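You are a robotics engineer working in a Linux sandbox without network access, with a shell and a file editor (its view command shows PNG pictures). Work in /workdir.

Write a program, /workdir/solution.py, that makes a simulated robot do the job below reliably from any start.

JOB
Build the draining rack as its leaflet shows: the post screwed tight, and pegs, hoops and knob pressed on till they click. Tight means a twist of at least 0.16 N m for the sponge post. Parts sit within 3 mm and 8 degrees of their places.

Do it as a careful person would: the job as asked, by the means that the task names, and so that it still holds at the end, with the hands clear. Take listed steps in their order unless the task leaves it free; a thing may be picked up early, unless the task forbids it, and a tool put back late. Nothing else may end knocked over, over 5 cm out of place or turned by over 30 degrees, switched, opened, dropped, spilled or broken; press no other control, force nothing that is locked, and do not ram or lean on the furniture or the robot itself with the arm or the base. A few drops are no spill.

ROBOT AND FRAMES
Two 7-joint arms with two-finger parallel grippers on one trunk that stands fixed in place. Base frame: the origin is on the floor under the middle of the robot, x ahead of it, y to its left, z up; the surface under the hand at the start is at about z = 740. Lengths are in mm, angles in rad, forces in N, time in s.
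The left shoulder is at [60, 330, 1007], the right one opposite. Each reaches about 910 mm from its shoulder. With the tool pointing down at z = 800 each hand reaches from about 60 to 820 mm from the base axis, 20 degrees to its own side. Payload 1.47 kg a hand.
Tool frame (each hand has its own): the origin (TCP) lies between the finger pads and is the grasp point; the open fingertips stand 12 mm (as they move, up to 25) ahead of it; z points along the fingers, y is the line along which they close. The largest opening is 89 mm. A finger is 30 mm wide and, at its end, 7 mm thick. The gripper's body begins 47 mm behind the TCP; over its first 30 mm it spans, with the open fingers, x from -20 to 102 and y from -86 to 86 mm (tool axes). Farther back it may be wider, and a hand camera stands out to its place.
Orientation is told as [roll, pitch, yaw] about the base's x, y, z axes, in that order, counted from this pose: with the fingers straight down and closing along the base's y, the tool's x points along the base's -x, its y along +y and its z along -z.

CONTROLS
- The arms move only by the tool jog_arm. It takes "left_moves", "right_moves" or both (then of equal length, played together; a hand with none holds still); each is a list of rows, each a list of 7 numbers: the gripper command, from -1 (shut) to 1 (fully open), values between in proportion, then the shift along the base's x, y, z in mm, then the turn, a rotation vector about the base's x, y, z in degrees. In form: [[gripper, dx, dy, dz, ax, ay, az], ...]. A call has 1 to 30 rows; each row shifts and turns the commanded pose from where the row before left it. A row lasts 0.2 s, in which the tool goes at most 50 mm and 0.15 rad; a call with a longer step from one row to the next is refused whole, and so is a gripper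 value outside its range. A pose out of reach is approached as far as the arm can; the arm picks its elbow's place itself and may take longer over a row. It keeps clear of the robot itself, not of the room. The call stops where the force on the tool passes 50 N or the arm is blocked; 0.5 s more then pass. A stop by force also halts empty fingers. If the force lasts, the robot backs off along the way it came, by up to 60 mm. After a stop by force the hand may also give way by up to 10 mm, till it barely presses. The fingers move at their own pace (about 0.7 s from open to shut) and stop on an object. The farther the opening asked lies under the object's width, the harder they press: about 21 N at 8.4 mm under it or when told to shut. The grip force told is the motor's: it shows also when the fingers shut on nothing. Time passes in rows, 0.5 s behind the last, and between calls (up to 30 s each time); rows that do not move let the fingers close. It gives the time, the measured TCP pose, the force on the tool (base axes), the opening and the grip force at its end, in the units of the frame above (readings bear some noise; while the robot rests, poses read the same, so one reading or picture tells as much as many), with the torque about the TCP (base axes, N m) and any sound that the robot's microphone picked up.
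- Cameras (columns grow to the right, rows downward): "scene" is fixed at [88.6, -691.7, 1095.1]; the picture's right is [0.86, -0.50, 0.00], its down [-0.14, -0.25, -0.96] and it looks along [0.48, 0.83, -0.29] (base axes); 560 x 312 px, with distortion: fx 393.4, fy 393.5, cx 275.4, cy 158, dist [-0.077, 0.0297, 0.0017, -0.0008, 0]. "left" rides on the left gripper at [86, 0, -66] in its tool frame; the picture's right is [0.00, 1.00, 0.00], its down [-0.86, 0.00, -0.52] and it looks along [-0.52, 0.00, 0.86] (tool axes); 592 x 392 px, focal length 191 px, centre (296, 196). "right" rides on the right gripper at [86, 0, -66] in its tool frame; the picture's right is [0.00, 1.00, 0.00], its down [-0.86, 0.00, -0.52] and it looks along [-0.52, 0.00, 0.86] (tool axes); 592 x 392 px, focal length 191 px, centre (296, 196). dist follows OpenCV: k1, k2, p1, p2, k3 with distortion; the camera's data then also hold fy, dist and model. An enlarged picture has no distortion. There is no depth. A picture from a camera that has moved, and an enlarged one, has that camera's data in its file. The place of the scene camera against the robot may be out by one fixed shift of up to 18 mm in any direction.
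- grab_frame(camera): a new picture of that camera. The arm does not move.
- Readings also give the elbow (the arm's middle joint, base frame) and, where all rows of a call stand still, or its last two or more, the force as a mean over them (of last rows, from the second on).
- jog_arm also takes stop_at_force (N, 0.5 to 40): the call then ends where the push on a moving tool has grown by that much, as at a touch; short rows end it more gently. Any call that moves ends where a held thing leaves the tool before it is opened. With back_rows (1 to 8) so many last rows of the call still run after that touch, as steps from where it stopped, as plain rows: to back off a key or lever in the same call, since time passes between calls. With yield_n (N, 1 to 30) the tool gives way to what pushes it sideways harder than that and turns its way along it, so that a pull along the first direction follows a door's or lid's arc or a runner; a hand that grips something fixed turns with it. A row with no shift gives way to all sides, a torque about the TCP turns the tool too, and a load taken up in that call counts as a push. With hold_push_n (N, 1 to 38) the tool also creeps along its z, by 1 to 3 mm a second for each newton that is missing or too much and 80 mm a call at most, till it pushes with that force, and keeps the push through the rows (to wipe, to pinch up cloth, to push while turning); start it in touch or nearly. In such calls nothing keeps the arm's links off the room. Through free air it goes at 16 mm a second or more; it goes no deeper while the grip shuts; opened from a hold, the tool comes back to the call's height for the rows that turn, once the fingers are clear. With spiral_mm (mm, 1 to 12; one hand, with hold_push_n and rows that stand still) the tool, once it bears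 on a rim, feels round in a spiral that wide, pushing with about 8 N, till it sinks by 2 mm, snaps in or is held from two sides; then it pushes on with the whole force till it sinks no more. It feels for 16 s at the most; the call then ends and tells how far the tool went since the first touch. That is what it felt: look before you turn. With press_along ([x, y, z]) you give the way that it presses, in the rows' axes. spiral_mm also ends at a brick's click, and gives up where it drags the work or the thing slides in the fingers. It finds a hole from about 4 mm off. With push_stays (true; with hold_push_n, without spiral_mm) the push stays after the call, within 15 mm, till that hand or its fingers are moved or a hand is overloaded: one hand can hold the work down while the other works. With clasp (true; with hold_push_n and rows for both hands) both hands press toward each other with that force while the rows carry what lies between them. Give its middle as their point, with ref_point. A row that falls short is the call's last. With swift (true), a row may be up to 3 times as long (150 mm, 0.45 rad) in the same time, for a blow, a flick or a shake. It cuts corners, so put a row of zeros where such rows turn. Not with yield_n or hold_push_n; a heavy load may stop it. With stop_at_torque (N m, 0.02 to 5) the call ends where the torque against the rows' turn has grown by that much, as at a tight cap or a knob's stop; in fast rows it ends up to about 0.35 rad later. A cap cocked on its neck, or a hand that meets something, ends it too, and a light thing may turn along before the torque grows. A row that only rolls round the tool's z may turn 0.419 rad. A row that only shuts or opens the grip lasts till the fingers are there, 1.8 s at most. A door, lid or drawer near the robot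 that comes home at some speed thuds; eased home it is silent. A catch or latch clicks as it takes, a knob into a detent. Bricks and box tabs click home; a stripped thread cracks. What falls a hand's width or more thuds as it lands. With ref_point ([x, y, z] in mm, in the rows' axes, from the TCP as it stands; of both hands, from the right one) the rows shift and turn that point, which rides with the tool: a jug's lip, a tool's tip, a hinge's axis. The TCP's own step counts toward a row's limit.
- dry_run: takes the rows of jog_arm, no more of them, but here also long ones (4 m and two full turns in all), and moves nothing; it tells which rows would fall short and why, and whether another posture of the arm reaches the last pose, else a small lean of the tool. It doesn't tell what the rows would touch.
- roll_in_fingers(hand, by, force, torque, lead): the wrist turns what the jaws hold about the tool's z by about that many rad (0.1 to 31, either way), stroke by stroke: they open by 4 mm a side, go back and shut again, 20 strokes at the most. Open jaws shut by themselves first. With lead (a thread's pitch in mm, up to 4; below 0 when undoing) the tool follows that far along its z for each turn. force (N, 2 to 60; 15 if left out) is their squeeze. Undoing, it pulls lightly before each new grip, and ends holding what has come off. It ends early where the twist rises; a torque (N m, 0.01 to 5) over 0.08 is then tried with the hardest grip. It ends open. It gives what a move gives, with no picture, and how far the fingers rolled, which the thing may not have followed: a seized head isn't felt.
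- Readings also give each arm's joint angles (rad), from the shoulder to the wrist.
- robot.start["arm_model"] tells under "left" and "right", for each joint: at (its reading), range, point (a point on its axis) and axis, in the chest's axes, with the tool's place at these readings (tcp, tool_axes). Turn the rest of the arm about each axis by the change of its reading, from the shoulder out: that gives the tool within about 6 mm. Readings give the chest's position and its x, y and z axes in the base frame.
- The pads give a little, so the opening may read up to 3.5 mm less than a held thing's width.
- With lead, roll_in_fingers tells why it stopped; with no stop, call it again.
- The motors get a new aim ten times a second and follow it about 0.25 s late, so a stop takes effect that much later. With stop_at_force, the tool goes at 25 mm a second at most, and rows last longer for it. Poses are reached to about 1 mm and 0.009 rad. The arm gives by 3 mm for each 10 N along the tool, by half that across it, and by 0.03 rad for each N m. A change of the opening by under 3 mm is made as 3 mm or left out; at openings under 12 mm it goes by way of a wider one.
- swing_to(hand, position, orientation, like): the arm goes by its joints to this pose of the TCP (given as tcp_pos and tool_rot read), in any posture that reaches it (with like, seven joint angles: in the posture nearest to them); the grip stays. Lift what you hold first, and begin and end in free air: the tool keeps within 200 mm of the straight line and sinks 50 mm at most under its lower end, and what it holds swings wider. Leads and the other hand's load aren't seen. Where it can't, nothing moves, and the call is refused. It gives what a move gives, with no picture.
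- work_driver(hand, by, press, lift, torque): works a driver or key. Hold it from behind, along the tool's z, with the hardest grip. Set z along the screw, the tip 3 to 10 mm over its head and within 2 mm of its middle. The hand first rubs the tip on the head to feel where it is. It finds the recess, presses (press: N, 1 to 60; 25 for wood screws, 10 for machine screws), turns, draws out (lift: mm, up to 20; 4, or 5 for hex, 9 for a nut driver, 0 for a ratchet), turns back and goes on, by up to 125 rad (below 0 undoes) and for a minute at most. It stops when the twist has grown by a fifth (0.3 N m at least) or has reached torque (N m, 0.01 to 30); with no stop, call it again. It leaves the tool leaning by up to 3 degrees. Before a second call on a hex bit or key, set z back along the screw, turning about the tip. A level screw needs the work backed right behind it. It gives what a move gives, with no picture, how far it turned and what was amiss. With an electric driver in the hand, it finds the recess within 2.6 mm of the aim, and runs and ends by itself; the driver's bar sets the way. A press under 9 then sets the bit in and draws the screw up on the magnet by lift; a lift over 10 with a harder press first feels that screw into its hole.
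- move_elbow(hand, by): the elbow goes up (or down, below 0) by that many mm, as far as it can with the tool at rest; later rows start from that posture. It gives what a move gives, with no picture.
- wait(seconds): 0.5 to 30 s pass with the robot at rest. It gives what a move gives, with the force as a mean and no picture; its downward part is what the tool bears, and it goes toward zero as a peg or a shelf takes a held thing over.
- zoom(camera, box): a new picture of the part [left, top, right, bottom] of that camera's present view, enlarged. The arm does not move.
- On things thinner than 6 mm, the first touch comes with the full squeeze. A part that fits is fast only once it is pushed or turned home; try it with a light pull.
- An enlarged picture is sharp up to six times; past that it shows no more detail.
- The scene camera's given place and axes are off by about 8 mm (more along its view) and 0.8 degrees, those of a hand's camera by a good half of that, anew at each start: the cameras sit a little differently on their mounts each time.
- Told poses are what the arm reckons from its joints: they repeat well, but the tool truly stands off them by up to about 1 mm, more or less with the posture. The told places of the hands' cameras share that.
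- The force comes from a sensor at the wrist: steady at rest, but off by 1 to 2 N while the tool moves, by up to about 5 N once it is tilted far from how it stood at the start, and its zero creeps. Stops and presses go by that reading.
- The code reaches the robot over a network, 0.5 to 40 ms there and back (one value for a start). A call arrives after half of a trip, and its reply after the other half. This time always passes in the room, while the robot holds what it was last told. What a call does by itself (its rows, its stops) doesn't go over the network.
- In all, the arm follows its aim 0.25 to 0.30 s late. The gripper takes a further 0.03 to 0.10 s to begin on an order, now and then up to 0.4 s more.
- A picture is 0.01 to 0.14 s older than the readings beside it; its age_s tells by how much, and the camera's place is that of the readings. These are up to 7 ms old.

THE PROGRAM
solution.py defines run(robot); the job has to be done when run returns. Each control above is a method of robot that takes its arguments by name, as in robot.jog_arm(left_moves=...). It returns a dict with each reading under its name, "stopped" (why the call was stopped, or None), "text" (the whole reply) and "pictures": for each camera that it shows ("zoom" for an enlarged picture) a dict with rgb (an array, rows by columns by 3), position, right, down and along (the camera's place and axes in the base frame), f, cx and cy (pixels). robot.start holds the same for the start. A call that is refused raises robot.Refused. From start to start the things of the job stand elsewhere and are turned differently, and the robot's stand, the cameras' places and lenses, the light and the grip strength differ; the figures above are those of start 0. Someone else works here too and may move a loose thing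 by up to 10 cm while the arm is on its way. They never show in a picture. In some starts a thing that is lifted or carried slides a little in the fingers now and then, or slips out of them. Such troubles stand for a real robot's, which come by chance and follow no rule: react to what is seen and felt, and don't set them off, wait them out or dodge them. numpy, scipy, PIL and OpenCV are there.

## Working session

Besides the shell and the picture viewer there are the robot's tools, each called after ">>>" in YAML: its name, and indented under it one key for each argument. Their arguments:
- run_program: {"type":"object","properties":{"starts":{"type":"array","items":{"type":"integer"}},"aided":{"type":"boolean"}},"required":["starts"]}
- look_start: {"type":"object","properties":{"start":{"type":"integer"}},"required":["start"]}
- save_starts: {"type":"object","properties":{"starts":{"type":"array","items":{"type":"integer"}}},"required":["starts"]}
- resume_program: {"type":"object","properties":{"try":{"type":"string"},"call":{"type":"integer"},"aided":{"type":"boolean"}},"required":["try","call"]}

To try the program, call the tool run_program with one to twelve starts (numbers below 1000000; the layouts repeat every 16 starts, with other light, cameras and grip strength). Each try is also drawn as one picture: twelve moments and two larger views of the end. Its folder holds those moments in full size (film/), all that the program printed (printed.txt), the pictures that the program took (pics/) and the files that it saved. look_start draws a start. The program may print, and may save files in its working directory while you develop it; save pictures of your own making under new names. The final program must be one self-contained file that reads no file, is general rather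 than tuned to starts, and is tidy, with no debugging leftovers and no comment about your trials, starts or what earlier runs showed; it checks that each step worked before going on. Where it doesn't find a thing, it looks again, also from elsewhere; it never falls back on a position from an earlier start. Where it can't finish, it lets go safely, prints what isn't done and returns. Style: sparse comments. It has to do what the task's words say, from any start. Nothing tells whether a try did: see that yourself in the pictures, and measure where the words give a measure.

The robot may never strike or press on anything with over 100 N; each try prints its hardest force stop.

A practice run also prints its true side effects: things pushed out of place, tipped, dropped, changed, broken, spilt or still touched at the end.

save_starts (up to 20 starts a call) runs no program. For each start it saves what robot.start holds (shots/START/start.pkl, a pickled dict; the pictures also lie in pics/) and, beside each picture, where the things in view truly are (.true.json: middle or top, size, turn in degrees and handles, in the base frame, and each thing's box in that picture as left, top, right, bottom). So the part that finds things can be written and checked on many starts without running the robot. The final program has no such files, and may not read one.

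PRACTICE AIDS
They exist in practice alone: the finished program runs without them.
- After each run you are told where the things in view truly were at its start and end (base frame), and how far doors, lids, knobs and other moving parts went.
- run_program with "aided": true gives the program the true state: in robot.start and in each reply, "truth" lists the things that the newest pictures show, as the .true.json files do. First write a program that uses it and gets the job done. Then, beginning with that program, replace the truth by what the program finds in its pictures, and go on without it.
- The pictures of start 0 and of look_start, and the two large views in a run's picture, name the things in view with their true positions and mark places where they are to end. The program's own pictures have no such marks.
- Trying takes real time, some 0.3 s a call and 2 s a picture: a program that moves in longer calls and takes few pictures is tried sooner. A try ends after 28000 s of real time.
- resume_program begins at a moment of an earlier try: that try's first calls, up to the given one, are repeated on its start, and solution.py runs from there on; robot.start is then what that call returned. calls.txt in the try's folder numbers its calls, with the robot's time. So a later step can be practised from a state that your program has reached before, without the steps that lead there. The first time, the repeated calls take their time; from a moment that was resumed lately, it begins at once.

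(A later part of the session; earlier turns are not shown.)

View /tmp/m.png

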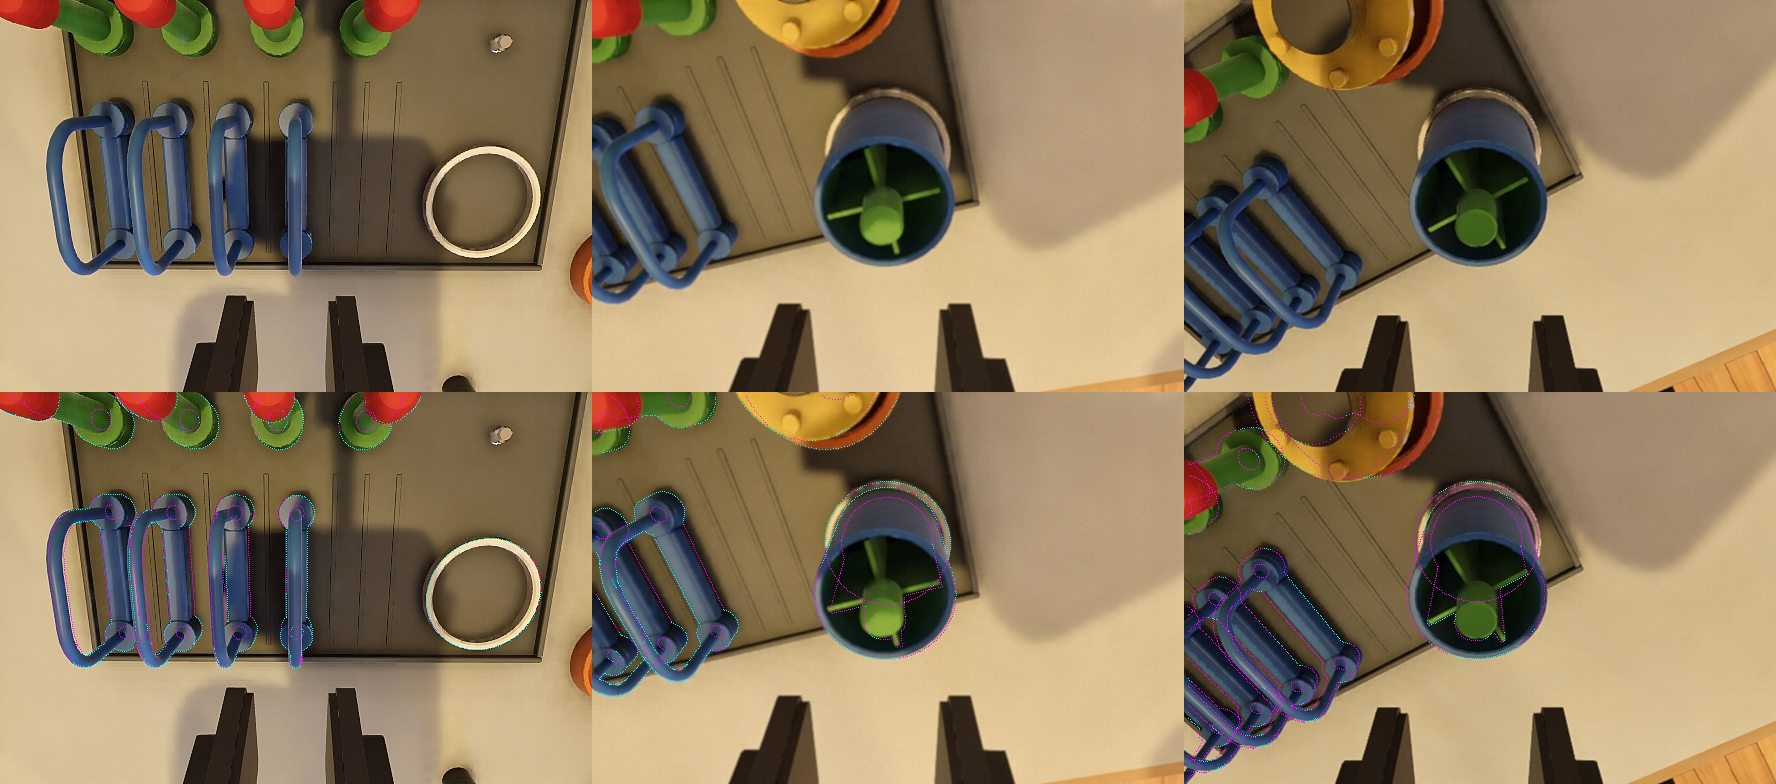

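```bash
cd /workdir; wc -l src/*.py; cat build.sh; cat src/h_*.py
```

```text
    95 src/a_math.py
   163 src/b_shapes.py
   233 src/c_arm.py
   163 src/d_vision.py
   315 src/e_find.py
    87 src/f_terrain.py
   236 src/g_plan.py
   689 src/h_job.py
  1981 total
#!/bin/bash
# ./build.sh [dev files...]: joins the sources (and any dev files) into solution.py
cd /workdir; python3 - "$@" <<'P'
import sys,glob
parts=[open(f).read().strip('\n') for f in sorted(glob.glob('src/[a-z]_*.py'))+sys.argv[1:]]
s='\n\n\n'.join(parts)+'\n'; compile(s,'solution.py','exec'); open('solution.py','w').write(s); print(s.count('\n'),'lines')
P
# ---------------------------------------------------------------- the job

SURVEY = [(480, 15, 110, -470), (650, 25, 110, -470), (650, 25, 320, -300), (650, 25, 520, -110), (480, 15, 520, -110), (480, 15, 320, -300)]
TWIST = 0.25                # N m; the post is tight from 0.16 on
SLIDES = [np.array([(x, 0, z, 0, swing, 0) for x in (0, -7, 7) for z in (0, -6, -12, 6) for swing in swings])
          for swings in ((0, -0.15, 0.15), (-0.3, 0.3, -0.45, 0.45))]
POKES = [STILL] + [shift(*radius * spin(Z * angle)[0]) for radius, count in ((1.9, 6), (3.6, 12)) for angle in np.arange(count) * 2 * np.pi / count]


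def overhead(x, y, lean=0.0, z=1000.0):
    return join(np.array([x, y, z, 0, -np.radians(lean), np.pi]))


@lru_cache(None)
def part_skin(kind):
    return skin(kind.solids, 7)


class Job:
    def __init__(self, robot):
        readings = dict(robot.start)
        self.arms = [Arm(robot, readings, side) for side in ("left", "right")]
        self.planner = Planner(self.arms)
        self.base = self.leaflet = self.clutter = self.area = self.bounds = None
        self.loose = []
        self.fitted = []        # seats that have their part
        self.fast = []          # seats whose part has clicked or is screwed tight
        self.lost = None        # a part that isn't where it was last known to be
        self.found = None       # the part that was last found by a search
        self.misses = []        # poses at which the fingers found nothing, or which they can't reach
        self.busy = None        # the arm at work
        self.move = None        # the move that it is making
        self.hold = None        # the pose, in its tool's frame, of the part that it holds

    # ------------------------------------------------------------ knowing where things are

    def rack(self):
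        return [Part(seat.kind, self.base @ seat.pose) for seat in self.fitted]

    def fixtures(self):
        return [Part(BASE, self.base), self.leaflet]

    def things(self, *but):
        return self.fixtures() + self.rack() + [part for part in self.loose if part not in but]

    def terrain(self, *but):
        return Terrain(self.clutter, self.things(*but))

    def survey(self, z, nearer=0):
        self.park()
        views = []
        for x, lean, *sides in SURVEY:
            move_both(self.arms, [overhead(x - nearer, y, lean, z) for y in sides])
            views += [arm.look() for arm in self.arms]
        move_both(self.arms, [arm.parking for arm in self.arms])
        for arm in self.arms:
            arm.rest()
        return views

    def get_bearings(self):
        for z in (1000, 970, 1030):
            views = self.survey(z)
            for arm in self.arms:
                arm.white = table_colour([view for view in views if view.arm is arm])
            quality, base = find_base(views, (400, -400), (880, 400))
            if quality > 0.25:
                break
        else:
            raise Trouble("the base is not to be seen")
        seen = [calibrate(arm, [view for view in views if view.arm is arm], base) for arm in self.arms]
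        self.base = frame(seen[0][:3, :3], (*np.mean(seen, 0)[:2, 3], TABLE))
        for arm, pose in zip(self.arms, seen):
            arm.stand = shift(*(self.base - pose)[:3, 3])
        self.leaflet = Part(LEAFLET, find_leaflet(views, self.base))
        self.bounds = self.base[:2, 3] - (310, 390), self.base[:2, 3] + (290, 530)
        for kind, count in KIT.items():
            self.loose += locate(kind, views, *self.bounds, self.things(), count, kind.tilts[:1], 0.7)
        self.area = np.array([self.base[:2, 3]] + [part.middle[:2] for part in self.loose])
        self.clutter = clutter_map(views, self.things(), self.area[:, 0].min() - 20)

    def hover(self, spot, x=-20, y=0):
        """Brings a hand to where it sees a place from well above."""
        if self.hold is None:
            self.employ(self.busy if self.busy and spot[1] * self.busy.outward > -150 else self.arms[int(spot[1] < 0)], 89)
        self.travel(self.busy, overhead(np.clip(spot[0] + x, 300, 690), spot[1] + y, 25, 940))
        return self.busy

    def views_over(self, spot, points=None):
        """Three pictures of a place; enlarged ones, if points are given."""
        return [self.hover(spot, x, y).look(points, 30) for x, y in ((-20, -70), (-20, 70), (-120, 0))]

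    def lose(self, part):
        self.loose.remove(part)
        self.lost = part

    def search(self):
        """Looks for the lost part, first round about and then all over the table, and closely at whatever might be it."""
        tall = self.clutter * (self.clutter > 40)       # what is lower may be the part itself, overlooked at first
        spot, ground, others = self.lost.middle[:2], Terrain(tall, self.fixtures()), self.things()[1:]
        best, found = 0, None
        for nearer, enough in ((None, 1.55), (0, 1.25), (150, 1.1)):
            views = self.views_over(spot) if nearer is None else self.survey(985, nearer)
            low, high = (spot - 190, spot + 190) if nearer is None else np.add(self.bounds, [[-100], [100]])
            tried = []
            for score, guess in candidates(self.lost, views, low, high, others, ground):
                if best < 1.55 and score > 0.6 and len(tried) < 4 and not any(near(guess, pose, 40, 181) for pose in tried):
                    tried.append(guess.pose)
                    middle = guess.middle[:2]
                    close = self.views_over(middle, np.vstack(guess.solids))
                    score, part = candidates(guess, close, middle - 60, middle + 60, others, ground)[0]
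                    score -= 0.4 * sum(near(part, pose, 20, 181) for pose in self.misses)
                    if score > best:
                        best, found = score, part
            if best > enough:
                self.lost, self.found = None, found
                self.loose.append(found)
                self.clutter = np.where(Terrain(0 * tall, [found]).grown[15] > 0, tall, self.clutter)
                return
        raise Trouble(f"the {self.lost.kind.name} is nowhere to be seen")

    def sight_part(self, arm, part):
        """Corrects a loose part's pose by a close look."""
        view = arm.look(np.vstack(part.solids), 25)
        hidden = screens([view], part, self.things(part))
        along = part.pose[:3, 2] * (1, 1, 0) * (part.kind is POST)       # its outline tells little of how far along it lies
        pose, quality = max((refine(replace(part, pose=shift(*by * along) @ part.pose), [view], hidden) for by in (0, -8, 8)),
                            key=lambda result: result[1])
        if quality < (0.15 if part is self.found else 0.35):
            return False
        part.pose = pose
        if part is self.found and right_way(part, view, hidden[0]) < -0.4:
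            part.pose, self.found = pose @ part.kind.overturn, None
        if part.kind.marks and part.pose[2, 2] > 0.9:
            part.pose = true_turn(part, view, hidden[0])
            part.pose = refine(part, [view], hidden, (2, 1))[0]
        return True

    def sight_load(self, view):
        """Corrects the pose of the part in the hand, which may have slid along the pads or swung between them."""
        def hold(x):
            return self.hold @ centre @ nudge(x) @ inv(centre)

        kind, centre, hidden = self.move.part.kind, self.move.grip.centre, view.hand(body=False)
        eye = apply(inv(self.hold), LENS[:3, 3])
        looks = [(kind.solids, kind.colour, 0.08)] + [([face], "white", 0.15) for face in kind.faces if face[0, 2] < eye[2] - 25]
        outlines = [Outline(view, solids, colour, lambda x: view.tool @ hold(x), hidden, error) for solids, colour, error in looks]
        spread = np.array([2.5, 0.4, 1.2, 0.08 if kind is HOOP else 0.008, 0.05, 0.008])
        x, quality = fit(outlines, spread, (5, 3, 2, 1))
        for slides in SLIDES:
            if quality < 0.8:
                fits = [fit(outlines, spread * (2, 1, 4, 1, 3, 1), (5, 3, 2, 1), slide) for slide in slides]
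                fits = [(x, quality)] + [(y, share - 0.1 - 0.01 * norm(y / spread)) for y, share in fits]
                x, quality = max(fits, key=lambda result: result[1])
        if quality > 0.3:
            self.hold = hold(x)
        return quality > 0.3

    def sight_rack(self, view, reaches=(4, 2, 1)):
        """Corrects the base's pose by its studs, its ring and the parts on it; gives the share of them that agree, if it is enough."""
        def place(x):
            return self.base @ nudge([*x[:3], 0, 0, x[3]])

        load = [] if self.hold is None else [Part(self.move.part.kind, view.tool @ self.hold)]
        rack = self.rack()
        close = load + rack + [part for part in self.loose if norm(part.middle - self.base[:3, 3]) < 300]
        hidden = view.hand() | view.cover([solid for part in close for solid in part.solids], 1 + view.f / 150)
        outlines = [Outline(view, solids, "white", place, hidden, 0.08) for solids in (STUD_TOPS, RING_TOP)]
        for part, seat in zip(rack, self.fitted):
            hidden = screens([view], part, [other for other in close if other is not part])[0]
            outlines.append(Outline(view, placed(seat.pose, seat.kind.solids), seat.kind.colour, place, hidden, 0.2))
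        x, quality = fit(outlines, (reaches[0], reaches[0], 0.7, 0.005 * reaches[0]), reaches)
        if quality < 0.35:
            return 0
        self.base = place(x)
        return quality

    def find_rack(self):
        """Finds the base again after it has been moved."""
        before, spot = self.base, self.base[:2, 3]
        views = self.views_over(spot)
        starts, fits = [before, follow_base(views, before, self.fitted)], [(0.7, before)]
        starts += [pose for pose in alike(BASE, find_base(views, spot - 130, spot + 130)[1]) if pose[:3, 0] @ before[:3, 0] > 0]
        for start in starts:
            self.base = start
            quality = sum(self.sight_rack(view, (8, 5, 3, 2)) for view in views)
            fits.append((quality, self.base))
        quality, self.base = max(fits, key=lambda result: result[0])
        if self.base is before:
            raise Trouble("the base is not to be seen")

    def check_rack(self, arm, points, margin):
        """Corrects the base's pose by a close look at some points, or from farther off if that shows too little."""
        view, before, pose, opening = arm.look(points, margin), self.base, arm.pose, arm.asked
        if not self.sight_rack(view):
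            self.find_rack()
            if norm(apply(self.base @ inv(before), points) - points, axis=1).max() > 5:
                raise Trouble("the base has moved")
            self.employ(arm, opening)
            self.travel(arm, pose)
        return view

    def sits(self, seat):
        """Whether a look shows the part in its seat."""
        arm, spot = self.busy, (self.base @ seat.pose)[:2, 3]
        if arm and norm(arm.pose[:2, 3] - spot) < 80:
            self.travel(arm, shift(z=25) @ arm.pose @ shift(z=-30), arm.pose)
        else:
            arm = self.hover(spot)
        view = self.check_rack(arm, apply(self.base @ seat.pose, np.vstack(seat.kind.solids)), 55)
        part = Part(seat.kind, self.base @ seat.pose)
        others = [other for other in self.things() if norm((other.middle - part.middle)[:2]) > 3]
        solids = seat.kind.solids[-1:] if seat.kind is DIVIDER else seat.kind.solids
        outline = Outline(view, solids, seat.kind.colour, lambda x: shift(*x) @ part.pose, screens([view], part, others)[0])
        x, quality = fit([outline], (1, 1, 2), (3, 2, 1))
        if quality > 0.3 and norm(x) < 3:
            return True
        self.fitted.remove(seat)
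        self.lost = part
        self.search()
        if near(self.found, part.pose, 4, 8):
            self.loose.remove(self.found)
            self.fitted.append(seat)
        return seat in self.fitted

    # ------------------------------------------------------------ getting about

    def route(self, arm, goal):
        """A path up, over whatever is in the way, and down to where the hand is still clear above a tool pose."""
        terrain = self.terrain()
        points = np.vstack(hand_skin(round(arm.opening), round(arm.asked if self.hold is None else arm.opening)))
        if self.hold is not None:
            points = np.vstack([points, apply(self.hold, part_skin(self.move.part.kind))])
        start, change = arm.course(goal)
        way = start + change * np.linspace(0, 1, 4 * int(duration(change)) + 5)[:, None]
        poses = join(way)
        wrists = np.stack([arm.wrist(poses), arm.follow(poses[None], arm.read("joint angles"))[2][0]], 1)
        depth = np.maximum(terrain.depth(apply(poses, points), 22), terrain.depth(wrists, "wrist") + 45)
        top = way[:, 2] + np.maximum(depth + 15, 0)
        way[:, 2] = np.minimum(np.maximum.accumulate(top), np.maximum.accumulate(top[::-1])[::-1])
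        reach = arm.wrist(join(way)) - arm.pivots[0]
        way[:, :2] -= 1.1 * unit(reach[:, :2]) * np.maximum(norm(reach, axis=1, keepdims=True) - STRETCH + 4, 0)
        return np.concatenate([paced([start, way[0]], 1.5), paced(way)[1:]])

    def go(self, arm, *goals):
        """Takes the route to the first of some goals that the arm can get to; tells whether there is one."""
        for goal in goals:
            path = self.route(arm, goal)
            if arm.reaches(path):
                stopped = arm.jog(arm.rows(path))
                self.check_load()
                if stopped or norm((arm.pose - path[-1])[:3, 3]) > 12:
                    self.planner.failed.append((arm, goal))
                    raise Trouble(f"the {arm.side} hand did not get through ({stopped or 'it fell short'})")
                return True
        return False

    def unwind(self, arm):
        """Frees an arm whose joints are at their ends: lifts the hand, upright, draws it back as far as it will go, and rests."""
        x, y, *_, twist = split(arm.pose)
        goals = [join(np.array([x, y, 1010, 0, 0, twist + by])) for by in (0, 0.7, -0.7)]
        arm.move(next((goal for goal in goals if arm.reaches(arm.line(goal))), goals[0]))
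        if arm.pose[2, 3] < 930:
            raise Trouble(f"the {arm.side} hand does not come up")
        arm.move(frame(arm.pose[:3, :3], arm.parking[:3, 3]))
        arm.rest()
        self.check_load()

    def travel(self, arm, *goals):
< truncated lines 286-384 >
...e[:3, 3]
        if stroke and (offset[0] < 81 or norm(stroke[2]) > 30):
            arm, tool, way = stroke
            self.employ(arm, 0)
            self.planner.failed.append((arm, tool))
            self.travel(arm, tool)
            self.lose(part)
            if arm.move(tool, 15, stop_at_force=2):
                arm.move(shift(z=-1) @ arm.pose)
            arm.move(shift(*way) @ arm.pose, 12, stop_at_force=10)
            arm.move(shift(*-3 * unit(way) + 2 * Z) @ arm.pose)
            self.find_rack()
        elif offset[0] > 0 and norm(offset) < 260 and self.base[0, 3] > self.leaflet.pose[0, 3] - 145:
            front = -np.sign(self.base[0, 1])
            self.draw([(x, 59 * front) for x in (-49, 0, 25, 50)], 45 * front * self.base[:3, 1], -1.5)
            self.lose(part)
        else:
            self.park()
            self.lose(part)
            self.misses.append(part.pose)
            raise Trouble(f"no {part.kind.name} is within reach")

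    def draw(self, spots, way, lift):
        """Hooks the shut fingertips behind an edge of the base, this far over one of some spots on its floor, and draws it along."""
        before = self.base
        tools = np.array([alike(PEG, before @ shift(*spot, FLOOR)) for spot in spots]) @ FINGERTIPS[0]
        arm, tool = self.reach(self.things(), tools, (0,), shift(z=13), shift(*16 * unit(way) + 13 * Z))
        self.employ(arm, 0)
        self.travel(arm, shift(z=60) @ tool)
        if self.sight_rack(arm.look(apply(self.base, RING_TOP[0]), 130)):
            arm.move(shift(z=8) @ self.base @ inv(before) @ tool, stop_at_force=5)
            arm.lower(12, 2, 1)
            arm.move(shift(z=lift) @ arm.pose)
            arm.move(shift(*way + 14 * unit(way)) @ arm.pose, 12, stop_at_force=18)
            arm.move(shift(*unit(way) * -5) @ arm.pose)
            self.base = shift(*way) @ self.base
        self.find_rack()

    def pick(self, move):
        """Takes the part, unless a close look shows that the move has to be planned anew."""
        arm, part, grip, expected = move.arm, move.part, move.grip, move.part.pose
        self.employ(arm, grip.gap)
        self.travel(arm, shift(z=40) @ move.pick @ shift(z=-50), shift(z=55) @ move.pick)
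        if not self.sight_part(arm, part):
            self.lose(part)
            return False
        tool = part.pose @ inv(expected) @ move.pick
        if norm((tool - move.pick)[:3, 3]) > 6 or norm(turn_between(tool, move.pick)) > 0.12:
            return False
        self.travel(arm, tool @ BACK)
        self.planner.failed.append((arm, tool))
        end = tool if move.goal is None else move.goal @ grip.pose
        if not (np.isfinite(arm.strain(np.array([tool, end]), self.terrain(part), -np.inf)).all()
                and arm.reaches(np.concatenate([arm.line(tool), self.route(arm, end), [end]]))):
            self.planner.failed.append((arm, end))
            return False
        self.found = None
        if arm.move(tool @ BACK, 3, stop_at_force=7) or arm.move(tool, 3, stop_at_force=7):
            raise Trouble(f"the fingers met something on the way to the {part.kind.name}")
        miss = (inv(arm.pose) @ tool)[:3, 3] * (1, 0, 1)
        arm.grip(0)
        if not -4.5 < arm.opening - grip.width < 3 + 0.3 * abs(grip.skew):
            self.misses += [part.pose] * (arm.opening < 1.5)
            self.lose(part)
            arm.grip(grip.gap)
            raise Trouble(f"the fingers did not shut on the {part.kind.name}")
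        if part.astray and (arm.move(shift(z=3) @ arm.pose @ BACK, 5, stop_at_force=9) or arm.move(shift(z=45) @ arm.pose, 9, stop_at_force=9)):
            arm.grip(grip.gap)
            self.lose(part)
            raise Trouble(f"the {part.kind.name} is caught under something")
        self.planner.failed.pop()
        self.loose.remove(part)
        self.move, self.hold = move, shift(*miss) @ inv(grip.pose)
        return True

    def release(self, arm):
        self.check_load()
        arm.grip(max(self.move.grip.width + 14, arm.opening + 10))
        self.hold = None
        arm.move(arm.pose @ BACK)

    def put_down(self, arm, rest):
        kind = self.move.part.kind
        self.travel(arm, rest @ inv(self.hold))
        self.sight_load(arm.look(apply(arm.pose @ self.hold, part_skin(kind)), 25))
        arm.move(shift(z=10) @ rest @ inv(self.hold), stop_at_force=7)
        arm.lower(20, 3)
        self.release(arm)
        self.loose.append(Part(kind, rest))

    def set_aside(self):
        """Puts what the hand holds on a free piece of table: the way it rests, or else the way it is held."""
        kind, terrain, grip = self.move.part.kind, self.terrain(), self.move.grip
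        held = Part(kind, self.busy.pose @ self.hold)
        level = shift(*-held.middle[:2], TABLE - np.vstack(held.solids)[:, 2].min()) @ held.pose
        spots = terrain.free_spots(self.area, self.base[:2, 3] - (170, 0), 3)
        anyhow = np.array([shift(*spot, z) @ turn(Z, np.arange(0, 360, 30)) @ level for spot in spots for z in (0, 8)])
        for rests in (np.array([alike(kind, rest) for rest in self.rests(kind, terrain, kind.tilts)]), anyhow):
            with suppress(NoRoom):
                arm, tool = self.planner.best([self.busy], rests @ inv(self.hold), (grip.width, grip.gap), terrain, shift(z=3))
                self.put_down(arm, tool @ self.hold)
                if rests is anyhow:
                    self.lose(self.loose[-1])
                return
        raise Trouble(f"there is no place to put the {kind.name}")

    def peek(self, arm, tool, seat):
        """Sights the rack from where a hand that is turned like this has a seat in the middle of its picture."""
        spot = apply(self.base @ seat.pose, seat.entry * Z)
        self.travel(arm, shift(*(spot - apply(tool @ LENS, 190 * Z))) @ tool, shift(z=50) @ tool)
        view = arm.look(spot[None], 80)
        if not self.sight_rack(view):
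            return False
        for under in self.rack():
            if under.kind in (PEG, POST) and norm(under.pose[:2, 3] - spot[:2]) < 10:
                hidden = view.hand() | view.cover(placed(view.tool @ self.hold, seat.kind.solids), 3)
                pin = Outline(view, under.kind.solids[-1:], None, lambda x: shift(*x) @ under.pose, hidden)
                x, quality = fit([pin], (1.2, 1.2), (2.5, 1.5, 1))
                self.base = shift(*x * (quality > 0.5)) @ self.base
        return True

    def insert(self, arm, seat):
        """Brings the held part to its seat and feels its way in."""
        def aim(above=0.0):
            return shift(z=above) @ self.base @ seat.pose @ heading @ inv(self.hold)

        def height():
            self.check_load()
            return (arm.pose - aim() + self.base)[2, 3] - TABLE

        def check_room():
            self.planner.best([arm], aim(1), (self.move.grip.width, self.move.grip.gap), self.terrain(), STILL)

        heading = inv(self.base @ seat.pose) @ self.move.goal
        if seat.kind is POST:
            self.travel(arm, aim(seat.entry + 10))
            before = arm.pose
            arm.jog(arm.rolls(2.6))
            heading = heading @ turn(Z, np.degrees(turn_between(before, arm.pose)[2]))
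        for pokes in (7, 7, len(POKES)):
            if not self.peek(arm, aim(), seat):
                self.find_rack()
                check_room()
                self.peek(arm, aim(), seat)
            for _ in range(3):
                self.travel(arm, aim(seat.entry + 10))
                arm.move(aim(seat.entry + 10), stop_at_force=7)
                self.check_load()
                seen = self.sight_load(arm.look(apply(arm.pose @ self.hold, part_skin(seat.kind)), 15))
                if seat.kind is POST and not (seen and angle_between(aim()[:3, 2], -Z) < 4 and abs(self.hold[0, 3]) < 3):
                    raise Trouble("the post has shifted between the fingers")
                if norm((arm.pose - aim(seat.entry + 10))[:3, 3]) < 5:
                    break
                check_room()
            for offset in POKES[:pokes]:
                for above in (6, 4):
                    arm.move(offset @ aim(seat.entry + above))
                arm.lower(seat.entry + 7, 2.5)
                touch = height()
                arm.bear(8, touch + 3)
                if height() < min(seat.entry - 3, 8.5) + 2.5 * (touch - height() > 3.5):
                    return
                arm.move(shift(z=seat.entry + 6 - height()) @ arm.pose)
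            if not seen:
                break
        self.planner.failed.append((arm, aim()))
        raise Trouble(f"the {seat.kind.name} does not go onto its seat")

    def press(self, seat):
        """Presses a part home with the shut fingertips; tells whether it clicked."""
        def top():
            return self.base @ seat.pose @ shift(z=seat.kind.height)

        before = top()
        arm, tool = self.reach(self.things(), alike(PEG, before)[:, None] @ FINGERTIPS, (0,), shift(z=12))
        self.employ(arm, 0)
        self.travel(arm, shift(z=30) @ tool)
        self.check_rack(arm, apply(self.base @ seat.pose, part_skin(seat.kind)), 55)
        arm.move(shift(z=8) @ top() @ inv(before) @ tool, 2, stop_at_force=7)
        arm.lower(14, 2.5)
        arm.bear(34, 12)
        return bool(arm.heard)

    # ------------------------------------------------------------ the post

    def draw_near(self, seat):
        """If no hand can get to a seat, even from its resting posture: hooks the ring and draws the base in."""
        place = self.base @ seat.pose
        offset = min(((arm.pivots[0] - place[:3, 3]) * (1, 1, 0) for arm in self.arms), key=norm)
        ways = [(arm, grip) for arm in self.arms for grip in GRIPS[seat.kind] if grip.fits]
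        if norm(offset) < 640 or np.isfinite(self.planner.options(seat.kind, [place], self.terrain(*self.loose), ways)[0]).any():
            return False
        if self.busy:
            self.park()
        else:
            self.draw([RING], unit(offset) * max(norm(offset) - 676, 16), 1.2)
        return True

    def screw(self, arm):
        """Runs the post down its thread by rolling the wrist, with a fresh grip for each stroke."""
        for stroke in range(7):
            before = arm.twist(arm.pose[:3, 3])
            arm.jog(arm.rolls(-2.7), hold_push_n=5)
            self.check_load()
            place = arm.pose[:3, 3]
            if stroke == 6 or stroke > 2 and arm.twist(place) - before > 0.06:
                return
            arm.grip(30)
            arm.move(shift(z=3) @ arm.pose)
            arm.jog(arm.rolls(2.7))
            arm.move(frame(arm.pose[:3, :3], place))
            arm.grip(0)

    def tighten(self, seat):
        """Turns the post by its knurled foot until the wrist feels the twist; tells whether it has."""
        shaft = Part(replace(POST, solids=POST.solids[2:]), self.base @ seat.pose)
        things = [thing for thing in self.things() if thing.kind is not POST] + [shaft]
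        tools, middle = alike(POST, shaft.pose)[:, None] @ np.array([grip.pose for grip in FOOT_GRIPS]), shaft.pose[:3, 3]
        arm, tool = self.reach(things, tools, (30, 44), STILL, about(middle, -20), about(middle, -40))
        self.employ(arm, 44)
        self.travel(arm, shift(z=20) @ tool @ shift(z=-30), tool)
        self.check_rack(arm, np.vstack(shaft.solids), 55)
        tool, middle = self.base @ seat.pose @ inv(shaft.pose) @ tool, (self.base @ seat.pose)[:3, 3]
        self.travel(arm, tool)
        if arm.move(tool, stop_at_force=7):
            self.planner.failed.append((arm, tool))
            raise Trouble("the fingers met something on the way to the post's foot")
        idle, twists = arm.twist(middle), [0.0, 0.0]
        arm.grip(0)
        while len(twists) < 20 and twists[-1] < TWIST:
            arm.move(about(middle, -2.2) @ arm.pose, 2)
            twists.append(arm.twist(middle) - idle)
        arm.grip(44)
        return twists[-1] > TWIST or np.mean(twists[-6:]) > 0.8 * TWIST

    # ------------------------------------------------------------ one step, and all of them

    def fill(self, seat):
        """Makes one move towards filling a seat."""
        parts = [part for part in self.loose if part.kind is seat.kind]
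        if not parts:
            self.lost = Part(seat.kind, self.base)
            return
        if self.busy and self.busy.contorted:
            self.park()
        astray = [part for part in parts if part.astray]
        if not astray and self.draw_near(seat):
            return
        parts = astray or parts
        move = self.choose(parts, seat)
        if move:
            self.carry(move, seat)
        else:
            self.make_room(parts[0])

    def carry(self, move, seat=None):
        if self.pick(move):
            if move.final:
                self.mount(move.arm, seat)
            elif move.goal is None:
                self.set_aside()
            else:
                self.put_down(move.arm, move.goal)

    def mount(self, arm, seat):
        self.insert(arm, seat)
        if seat.kind is POST:
            self.screw(arm)
        if seat.click and not arm.heard:
            arm.bear(26, 10)
        if seat.click and arm.heard:
            self.fast.append(seat)
        self.release(arm)
        self.fitted.append(seat)

    def do(self, seat):
        troubles, self.planner.failed = 0, []
        for _ in range(32):
            try:
                self.rise()
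                if self.hold is not None:
                    self.set_aside()
                elif self.lost:
                    self.search()
                elif seat not in self.fitted:
                    self.fill(seat)
                elif not self.sits(seat):
                    self.fast = [other for other in self.fast if other is not seat]
                elif seat in self.fast or not (seat.click or seat.kind is POST):
                    return
                elif self.press(seat) if seat.click else self.tighten(seat):
                    self.fast.append(seat)
            except Trouble as trouble:
                print(f"{seat.kind.name}: {trouble}")
                troubles += 1
                if troubles > 7:
                    break
        raise Trouble(f"the {seat.kind.name} could not be fitted")

    def let_go(self):
        """Ends with both hands empty and clear, whatever has happened."""
        for _ in range(3):
            try:
                if self.hold is not None:
                    self.set_aside()
                self.park()
                return
            except Trouble as trouble:
                print(f"While letting go: {trouble}")


def run(robot):
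    job, todo = Job(robot), list(STEPS)
    try:
        job.get_bearings()
        while todo:
            job.do(todo[0])
            todo.pop(0)
        print("The rack is built.")
    except Exception as trouble:
        print(f"Stopped: {trouble}. Not done:", ", ".join(seat.kind.name for seat in todo))
    finally:
        job.let_go()
```

```bash
cd /workdir; sed -n 283,388p src/h_job.py; cat src/b_shapes.py
```

```text
    def park(self):
        if self.busy:
            self.rise()
            self.busy.asked = 89.0
            self.travel(self.busy, self.busy.parking)
            self.busy.rest()
        self.busy = None

    def employ(self, arm, opening):
        """Gets an empty hand ready, with the other one out of its way."""
        if self.busy is arm:
            self.rise()
        else:
            self.park()
        self.busy, arm.asked = arm, float(opening)

    def check_load(self):
        if self.hold is not None and self.busy.opening < min(0.5 * self.move.grip.width, 8):
            self.lost, self.hold = Part(self.move.part.kind, self.busy.pose @ self.hold), None
            raise Trouble(f"the {self.lost.kind.name} has slipped out of the fingers")

    # ------------------------------------------------------------ handling parts

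    def rests(self, kind, terrain, tilts, avoid=()):
        spots = terrain.free_spots(self.area, self.base[:2, 3] - (170, 0), 3, avoid)
        return [shift(*spot) @ turn(Z, yaw) @ kind.rest(tilt) for spot in spots for tilt in tilts for yaw in kind.turns(tilt, 45)]

    def plan(self, part, seat, detour, *without):
        terrain = self.terrain(part, *without)
        rests = self.rests(part.kind, terrain, part.kind.tilts[:2]) if detour else ()
        return self.planner.plan(part, terrain, self.busy, self.base @ seat.pose, rests)

    def clearing(self, spots, parts, possible):
        """A move that takes one of some parts away from some spots, where something is only possible without it."""
        def distance(part):
            return min(norm((part.middle - spot)[:2]) for spot in spots) - 2 * (part.middle[2] - TABLE)

        blocking = sorted(parts, key=distance)[:5]
        if not (blocking and possible(blocking)):
            return None
        for part in blocking[::-1]:
            others = [other for other in blocking if other is not part]
            if others and possible(others):
                blocking = others
        for part in blocking:
            terrain = self.terrain(part)
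            move = self.planner.plan(part, terrain, self.busy, None, self.rests(part.kind, terrain, part.kind.tilts[:2], spots))
            move = move if np.isfinite(move.cost) else part.astray and self.planner.improvise(part, terrain)
            if move:
                return move
        return None

    def choose(self, parts, seat):
        """The best next move for filling a seat. If every part for it is hemmed in: moving a neighbour, or any grip that fits."""
        for detour, most in ((False, 6), (True, 30)):
            move = min((self.plan(part, seat, detour) for part in parts), key=lambda move: move.cost)
            if move.cost < most:
                return move
        for part in parts:
            move = self.clearing([part.middle, (self.base @ seat.pose)[:3, 3]], [other for other in self.loose if other is not part],
                                 lambda without: self.plan(part, seat, True, *without).cost < 30)
            if move:
                return move
        return next(filter(None, (self.planner.improvise(part, self.terrain(part)) for part in parts)), None)

    def reach(self, things, tools, openings, *stages):
        """The best arm and tool pose for a motion among some things. A loose part that is in its way has to be moved first."""
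        def best(without=()):
            terrain = Terrain(self.clutter, [thing for thing in things if thing not in without])
            with suppress(NoRoom):
                return self.planner.best(self.arms, tools, openings, terrain, *stages)

        choice = best()
        if choice:
            return choice
        move = self.clearing([tools.reshape(-1, 4, 4)[:, :3, 3].mean(0)], self.loose, best)
        if move:
            self.carry(move)
        raise NoRoom(f"the {move.part.kind.name} was in the way" if move else "there is no room for the hand")

    def make_room(self, part):
        """Rakes a part out of a place where it can't be gripped, or draws the base away from the leaflet."""
        ground = Terrain(self.clutter, [thing for thing in self.things(part) if thing.pose[2, 3] < TABLE + 50])
        stroke = self.planner.stroke(part, self.terrain(part), ground)
        offset = part.middle - self.base[:3, 3]
        if stroke and (offset[0] < 81 or norm(stroke[2]) > 30):
            arm, tool, way = stroke
            self.employ(arm, 0)
            self.planner.failed.append((arm, tool))
            self.travel(arm, tool)
            self.lose(part)
            if arm.move(tool, 15, stop_at_force=2):
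                arm.move(shift(z=-1) @ arm.pose)
            arm.move(shift(*way) @ arm.pose, 12, stop_at_force=10)
            arm.move(shift(*-3 * unit(way) + 2 * Z) @ arm.pose)
            self.find_rack()
        elif offset[0] > 0 and norm(offset) < 260 and self.base[0, 3] > self.leaflet.pose[0, 3] - 145:
            front = -np.sign(self.base[0, 1])
            self.draw([(x, 59 * front) for x in (-49, 0, 25, 50)], 45 * front * self.base[:3, 1], -1.5)
            self.lose(part)
        else:
            self.park()
            self.lose(part)
            self.misses.append(part.pose)
            raise Trouble(f"no {part.kind.name} is within reach")

# ---------------------------------------------------------------- shapes: lists of convex solids, each given by its corners

def lathe(bottom, top, radius, top_radius=None, x=0.0, y=0.0, sides=36):
    angles = np.arange(sides) * 2 * np.pi / sides
    ring = np.c_[np.cos(angles), np.sin(angles), np.zeros(sides)] * (1 + (np.pi / sides) ** 2 / 3)
    return np.vstack([ring * radius + (x, y, bottom), ring * (top_radius or radius) + (x, y, top)])


def box(xs, ys, zs):
    return np.array([(x, y, z) for x in xs for y in ys for z in zs], float)


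def rod(start, end, radius):
    along = unit(np.subtract(end, start, dtype=float))
    across = unit(np.cross(along, X if abs(along[0]) < 0.9 else Y))
    pose = frame(np.array([across, np.cross(along, across), along]).T, start)
    return apply(pose, lathe(0, norm(np.subtract(end, start)), radius, sides=20))


def placed(pose, solids):
    return [apply(pose, solid) for solid in solids]


def fingertip(opening):
    return np.sqrt(55 ** 2 - (35.47 - (89 - opening) / 2) ** 2) - 30.04


def finger_solids(opening):
    tip, inner = fingertip(opening) - 0.55, opening / 2 + 0.4
    pad = [(side * (12.85 + 2.7 * np.cos(a)), z + way * 2.7 * np.sin(a))
           for side in (-1, 1) for way, z in ((1, tip - 2.7), (-1, tip - 36.3)) for a in np.linspace(0, np.pi / 2, 4)]
    return ([np.array([(x, side * y, z) for x, z in pad for y in (inner, inner + 6.6)]) for side in (-1, 1)]
            + [box((-7.6, 7.6), (side * (inner + 2), side * (inner + 13.4)), (tip - 36, tip - 11)) for side in (-1, 1)])


def gripper_solids(opening):
    """The fingers, their links and, last, the body."""
    tip, inner = fingertip(opening), opening / 2
    links = [np.vstack([box((-18, 18), (side * (inner + 3), side * (inner + 25)), [tip - 42]),
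                        box((-18, 18), (side * 15, side * (inner + 46)), (tip - 66, tip - 86))]) for side in (-1, 1)]
    return finger_solids(opening) + links + [np.vstack([box((-22, 22), (-51, 51), [-42]), box((-37, 37), (-51, 51), (-85, -150))])]


WRIST = [box((78, 106), (-14, 14), (-94, -62)), rod((92, 0, -78), (37, 0, -122), 8), box((-56, -33), (-20, 20), (-117, -80)),
         lathe(-290, -150, 46, sides=16)]

PEG_STUDS = [(x, 57) for x in (-118, -72, -26, 20)]
HOOP_STUDS = [(x, -25) for x in (-118, -84, -50, -16)]
POST_STUD, RING = (94, 51), (94, -37)
FLOOR = 12.0
TRAY = box((-139, 139), (-81, 81), (0, 16))
STUD_TOPS = ([lathe(23.3, 23.4, 5, None, x, y, 24) for x, y in PEG_STUDS]
             + [lathe(21.9, 22, 4, None, x, y + side, 24) for x, y in HOOP_STUDS for side in (-35, 35)])
RING_TOP = [lathe(21.1, 21.2, 33.5, None, *RING, 60)]
RELIEF = ([box((-139, 139), (-81, 81), (0, FLOOR))] + STUD_TOPS + RING_TOP + [lathe(FLOOR, 26, 6, None, *POST_STUD)]
          + [box((side * 135, side * 139), (-81, 81), (0, 16)) for side in (-1, 1)]
          + [box((-139, 139), (side * 77, side * 81), (0, 16)) for side in (-1, 1)])
LEAFLET_LEAN = np.radians(29)


def hoop_solids():
    arch = [(0, 13.25 + 21.75 * np.cos(a), 52.85 + 21.75 * np.sin(a)) for a in np.linspace(0, np.pi / 2, 5)]
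    line = [(0, 35, 15), *arch, *[(0, -y, z) for _, y, z in arch[::-1]], (0, -35, 15)]
    return ([lathe(0, 16.1, 9.5, y=y) for y in (-35, 35)] + [box((-5.9, 5.9), (-35, 35), (2, 13.8))]
            + [rod(a, b, 2.85) for a, b in zip(line, line[1:])])


def six_pins():
    return [lathe(8.3, 13.2, 2.7, None, 18.9 * np.cos(a), 18.9 * np.sin(a), 16) for a in np.arange(6) * np.pi / 3]


def vanes(bottom, top):
    return [apply(turn(Z, angle), box((-23.6, 23.6), (-1, 1), (bottom, top))) for angle in (-45, 45)]


def mouth(height, radius):
    return [lathe(height, height + 0.1, radius)], height, 1.7


@dataclass(eq=False)
class Kind:
    """A kind of part. Its frame lies in the middle of its underside, z up as it is fitted."""
    name: str
    colour: str
    solids: list
    tilts: tuple            # how it can rest on the table: degrees about its y axis, the usual way first
    folds: int = 0          # how many turns about z look alike; 0 if it is round
    marks: list = None      # details that show its turn
    ends: tuple = None      # what tells its ends apart: details, the height of their end and the contrast that shows them
    faces: tuple = ()       # flat faces that shine

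    @property
    def height(self):
        return np.vstack(self.solids)[:, 2].max()

    @property
    def overturn(self):
        return shift(z=self.height) @ turn(Y, 180)

    def rest(self, tilt):
        corners = apply(turn(Y, tilt), np.vstack(self.solids))
        return shift(-(corners[:, 0].min() + corners[:, 0].max()) / 2, 0, TABLE - corners[:, 2].min()) @ turn(Y, tilt)

    def turns(self, tilt, step):
        if tilt % 180:
            return np.arange(0, 360, step)
        return np.arange(0, 360 / self.folds, step) if self.folds else np.zeros(1)


BASE = Kind("base", "grey", [TRAY], (0,), 2)
PEG = Kind("cup peg", "green", [lathe(0, 15.4, 13.2), lathe(15.4, 70, 7.3, 5.9), lathe(70, 81.2, 4)], (96.1, 0))
TIP = Kind("peg tip", "red", [lathe(0, 14.6, 9.2), lathe(14.6, 18.5, 9.2, 6.9)], (0, 90, 180), ends=mouth(0, 4.4))
HOOP = Kind("plate hoop", "blue", hoop_solids(), (0, 95.6), 2)
POST = Kind("sponge post", "steel", [lathe(0, 17, 14.9), lathe(17, 50, 8.9), lathe(50, 91, 6.4), lathe(91, 111.5, 3.9)],
            (96.9, 0), faces=(lathe(16.7, 16.8, 14.9), lathe(91, 91.1, 5.35), lathe(112, 112.1, 2.7)))
DISH = Kind("sponge dish", "orange", [lathe(0, 15, 30, sides=60)], (0, 90, 180), ends=mouth(15, 27))
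HANGER = Kind("brush hanger", "yellow", [lathe(0, 8.3, 23.3, sides=60), *six_pins()], (0, 90, 180), 6, six_pins(), (six_pins(), 13.2, 2.4))
KNOB = Kind("knob", "black", [lathe(0, 19.3, 10.4)], (0, 90, 180), ends=mouth(0, 4.2))
BEAKER = Kind("cutlery beaker", "blue", [lathe(0, 79.3, 29, 28.8, sides=60)], (0, 90, 180), ends=mouth(79.3, 26.5))
DIVIDER = Kind("cutlery divider", "green", [lathe(0, 4.6, 24.7, sides=60), *vanes(4.6, 74.5), lathe(74.5, 96.2, 7.7)],
               (0, 95.7), 4, vanes(73.5, 74.5))
LEAFLET = Kind("leaflet", "white", [box((z * np.tan(LEAFLET_LEAN) - 4, 190), (-212, 212), (0, z + 12)) for z in range(0, 250, 12)], (0,))
KIT = {BEAKER: 1, DIVIDER: 1, HOOP: 4, PEG: 4, TIP: 4, DISH: 1, HANGER: 1, KNOB: 1, POST: 1}


@dataclass(eq=False)
class Seat:
    """A part's place on the base."""
    kind: Kind
    pose: np.ndarray
    entry: float            # how far above its place the part meets the rack
    click: bool = False


STEPS = ([Seat(PEG, shift(x, y, FLOOR), 11.5, True) for x, y in PEG_STUDS]
         + [Seat(TIP, shift(x, y, 83), 11) for x, y in PEG_STUDS]
         + [Seat(HOOP, shift(x, y, FLOOR), 10, True) for x, y in HOOP_STUDS]
         + [Seat(POST, shift(*POST_STUD, FLOOR), 12), Seat(DISH, shift(*POST_STUD, 62), 62),
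            Seat(HANGER, shift(*POST_STUD, 104), 20), Seat(KNOB, shift(*POST_STUD, 113), 11, True),
            Seat(BEAKER, shift(*RING, FLOOR), 9.2), Seat(DIVIDER, shift(*RING, 16) @ turn(Z, 45), 76)])


@dataclass(eq=False)
class Part:
    kind: Kind
    pose: np.ndarray
    askew: bool = False     # it leans on something, so it may lie anyhow

    @property
    def astray(self):
        """Whether it lies anywhere but flat on the bare table."""
        return self.askew or np.vstack(self.solids)[:, 2].min() > TABLE + 3

    @property
    def solids(self):
        return placed(self.pose, self.kind.solids)

    @property
    def middle(self):
        corners = np.vstack(self.solids)
        return (corners.min(0) + corners.max(0)) / 2
```

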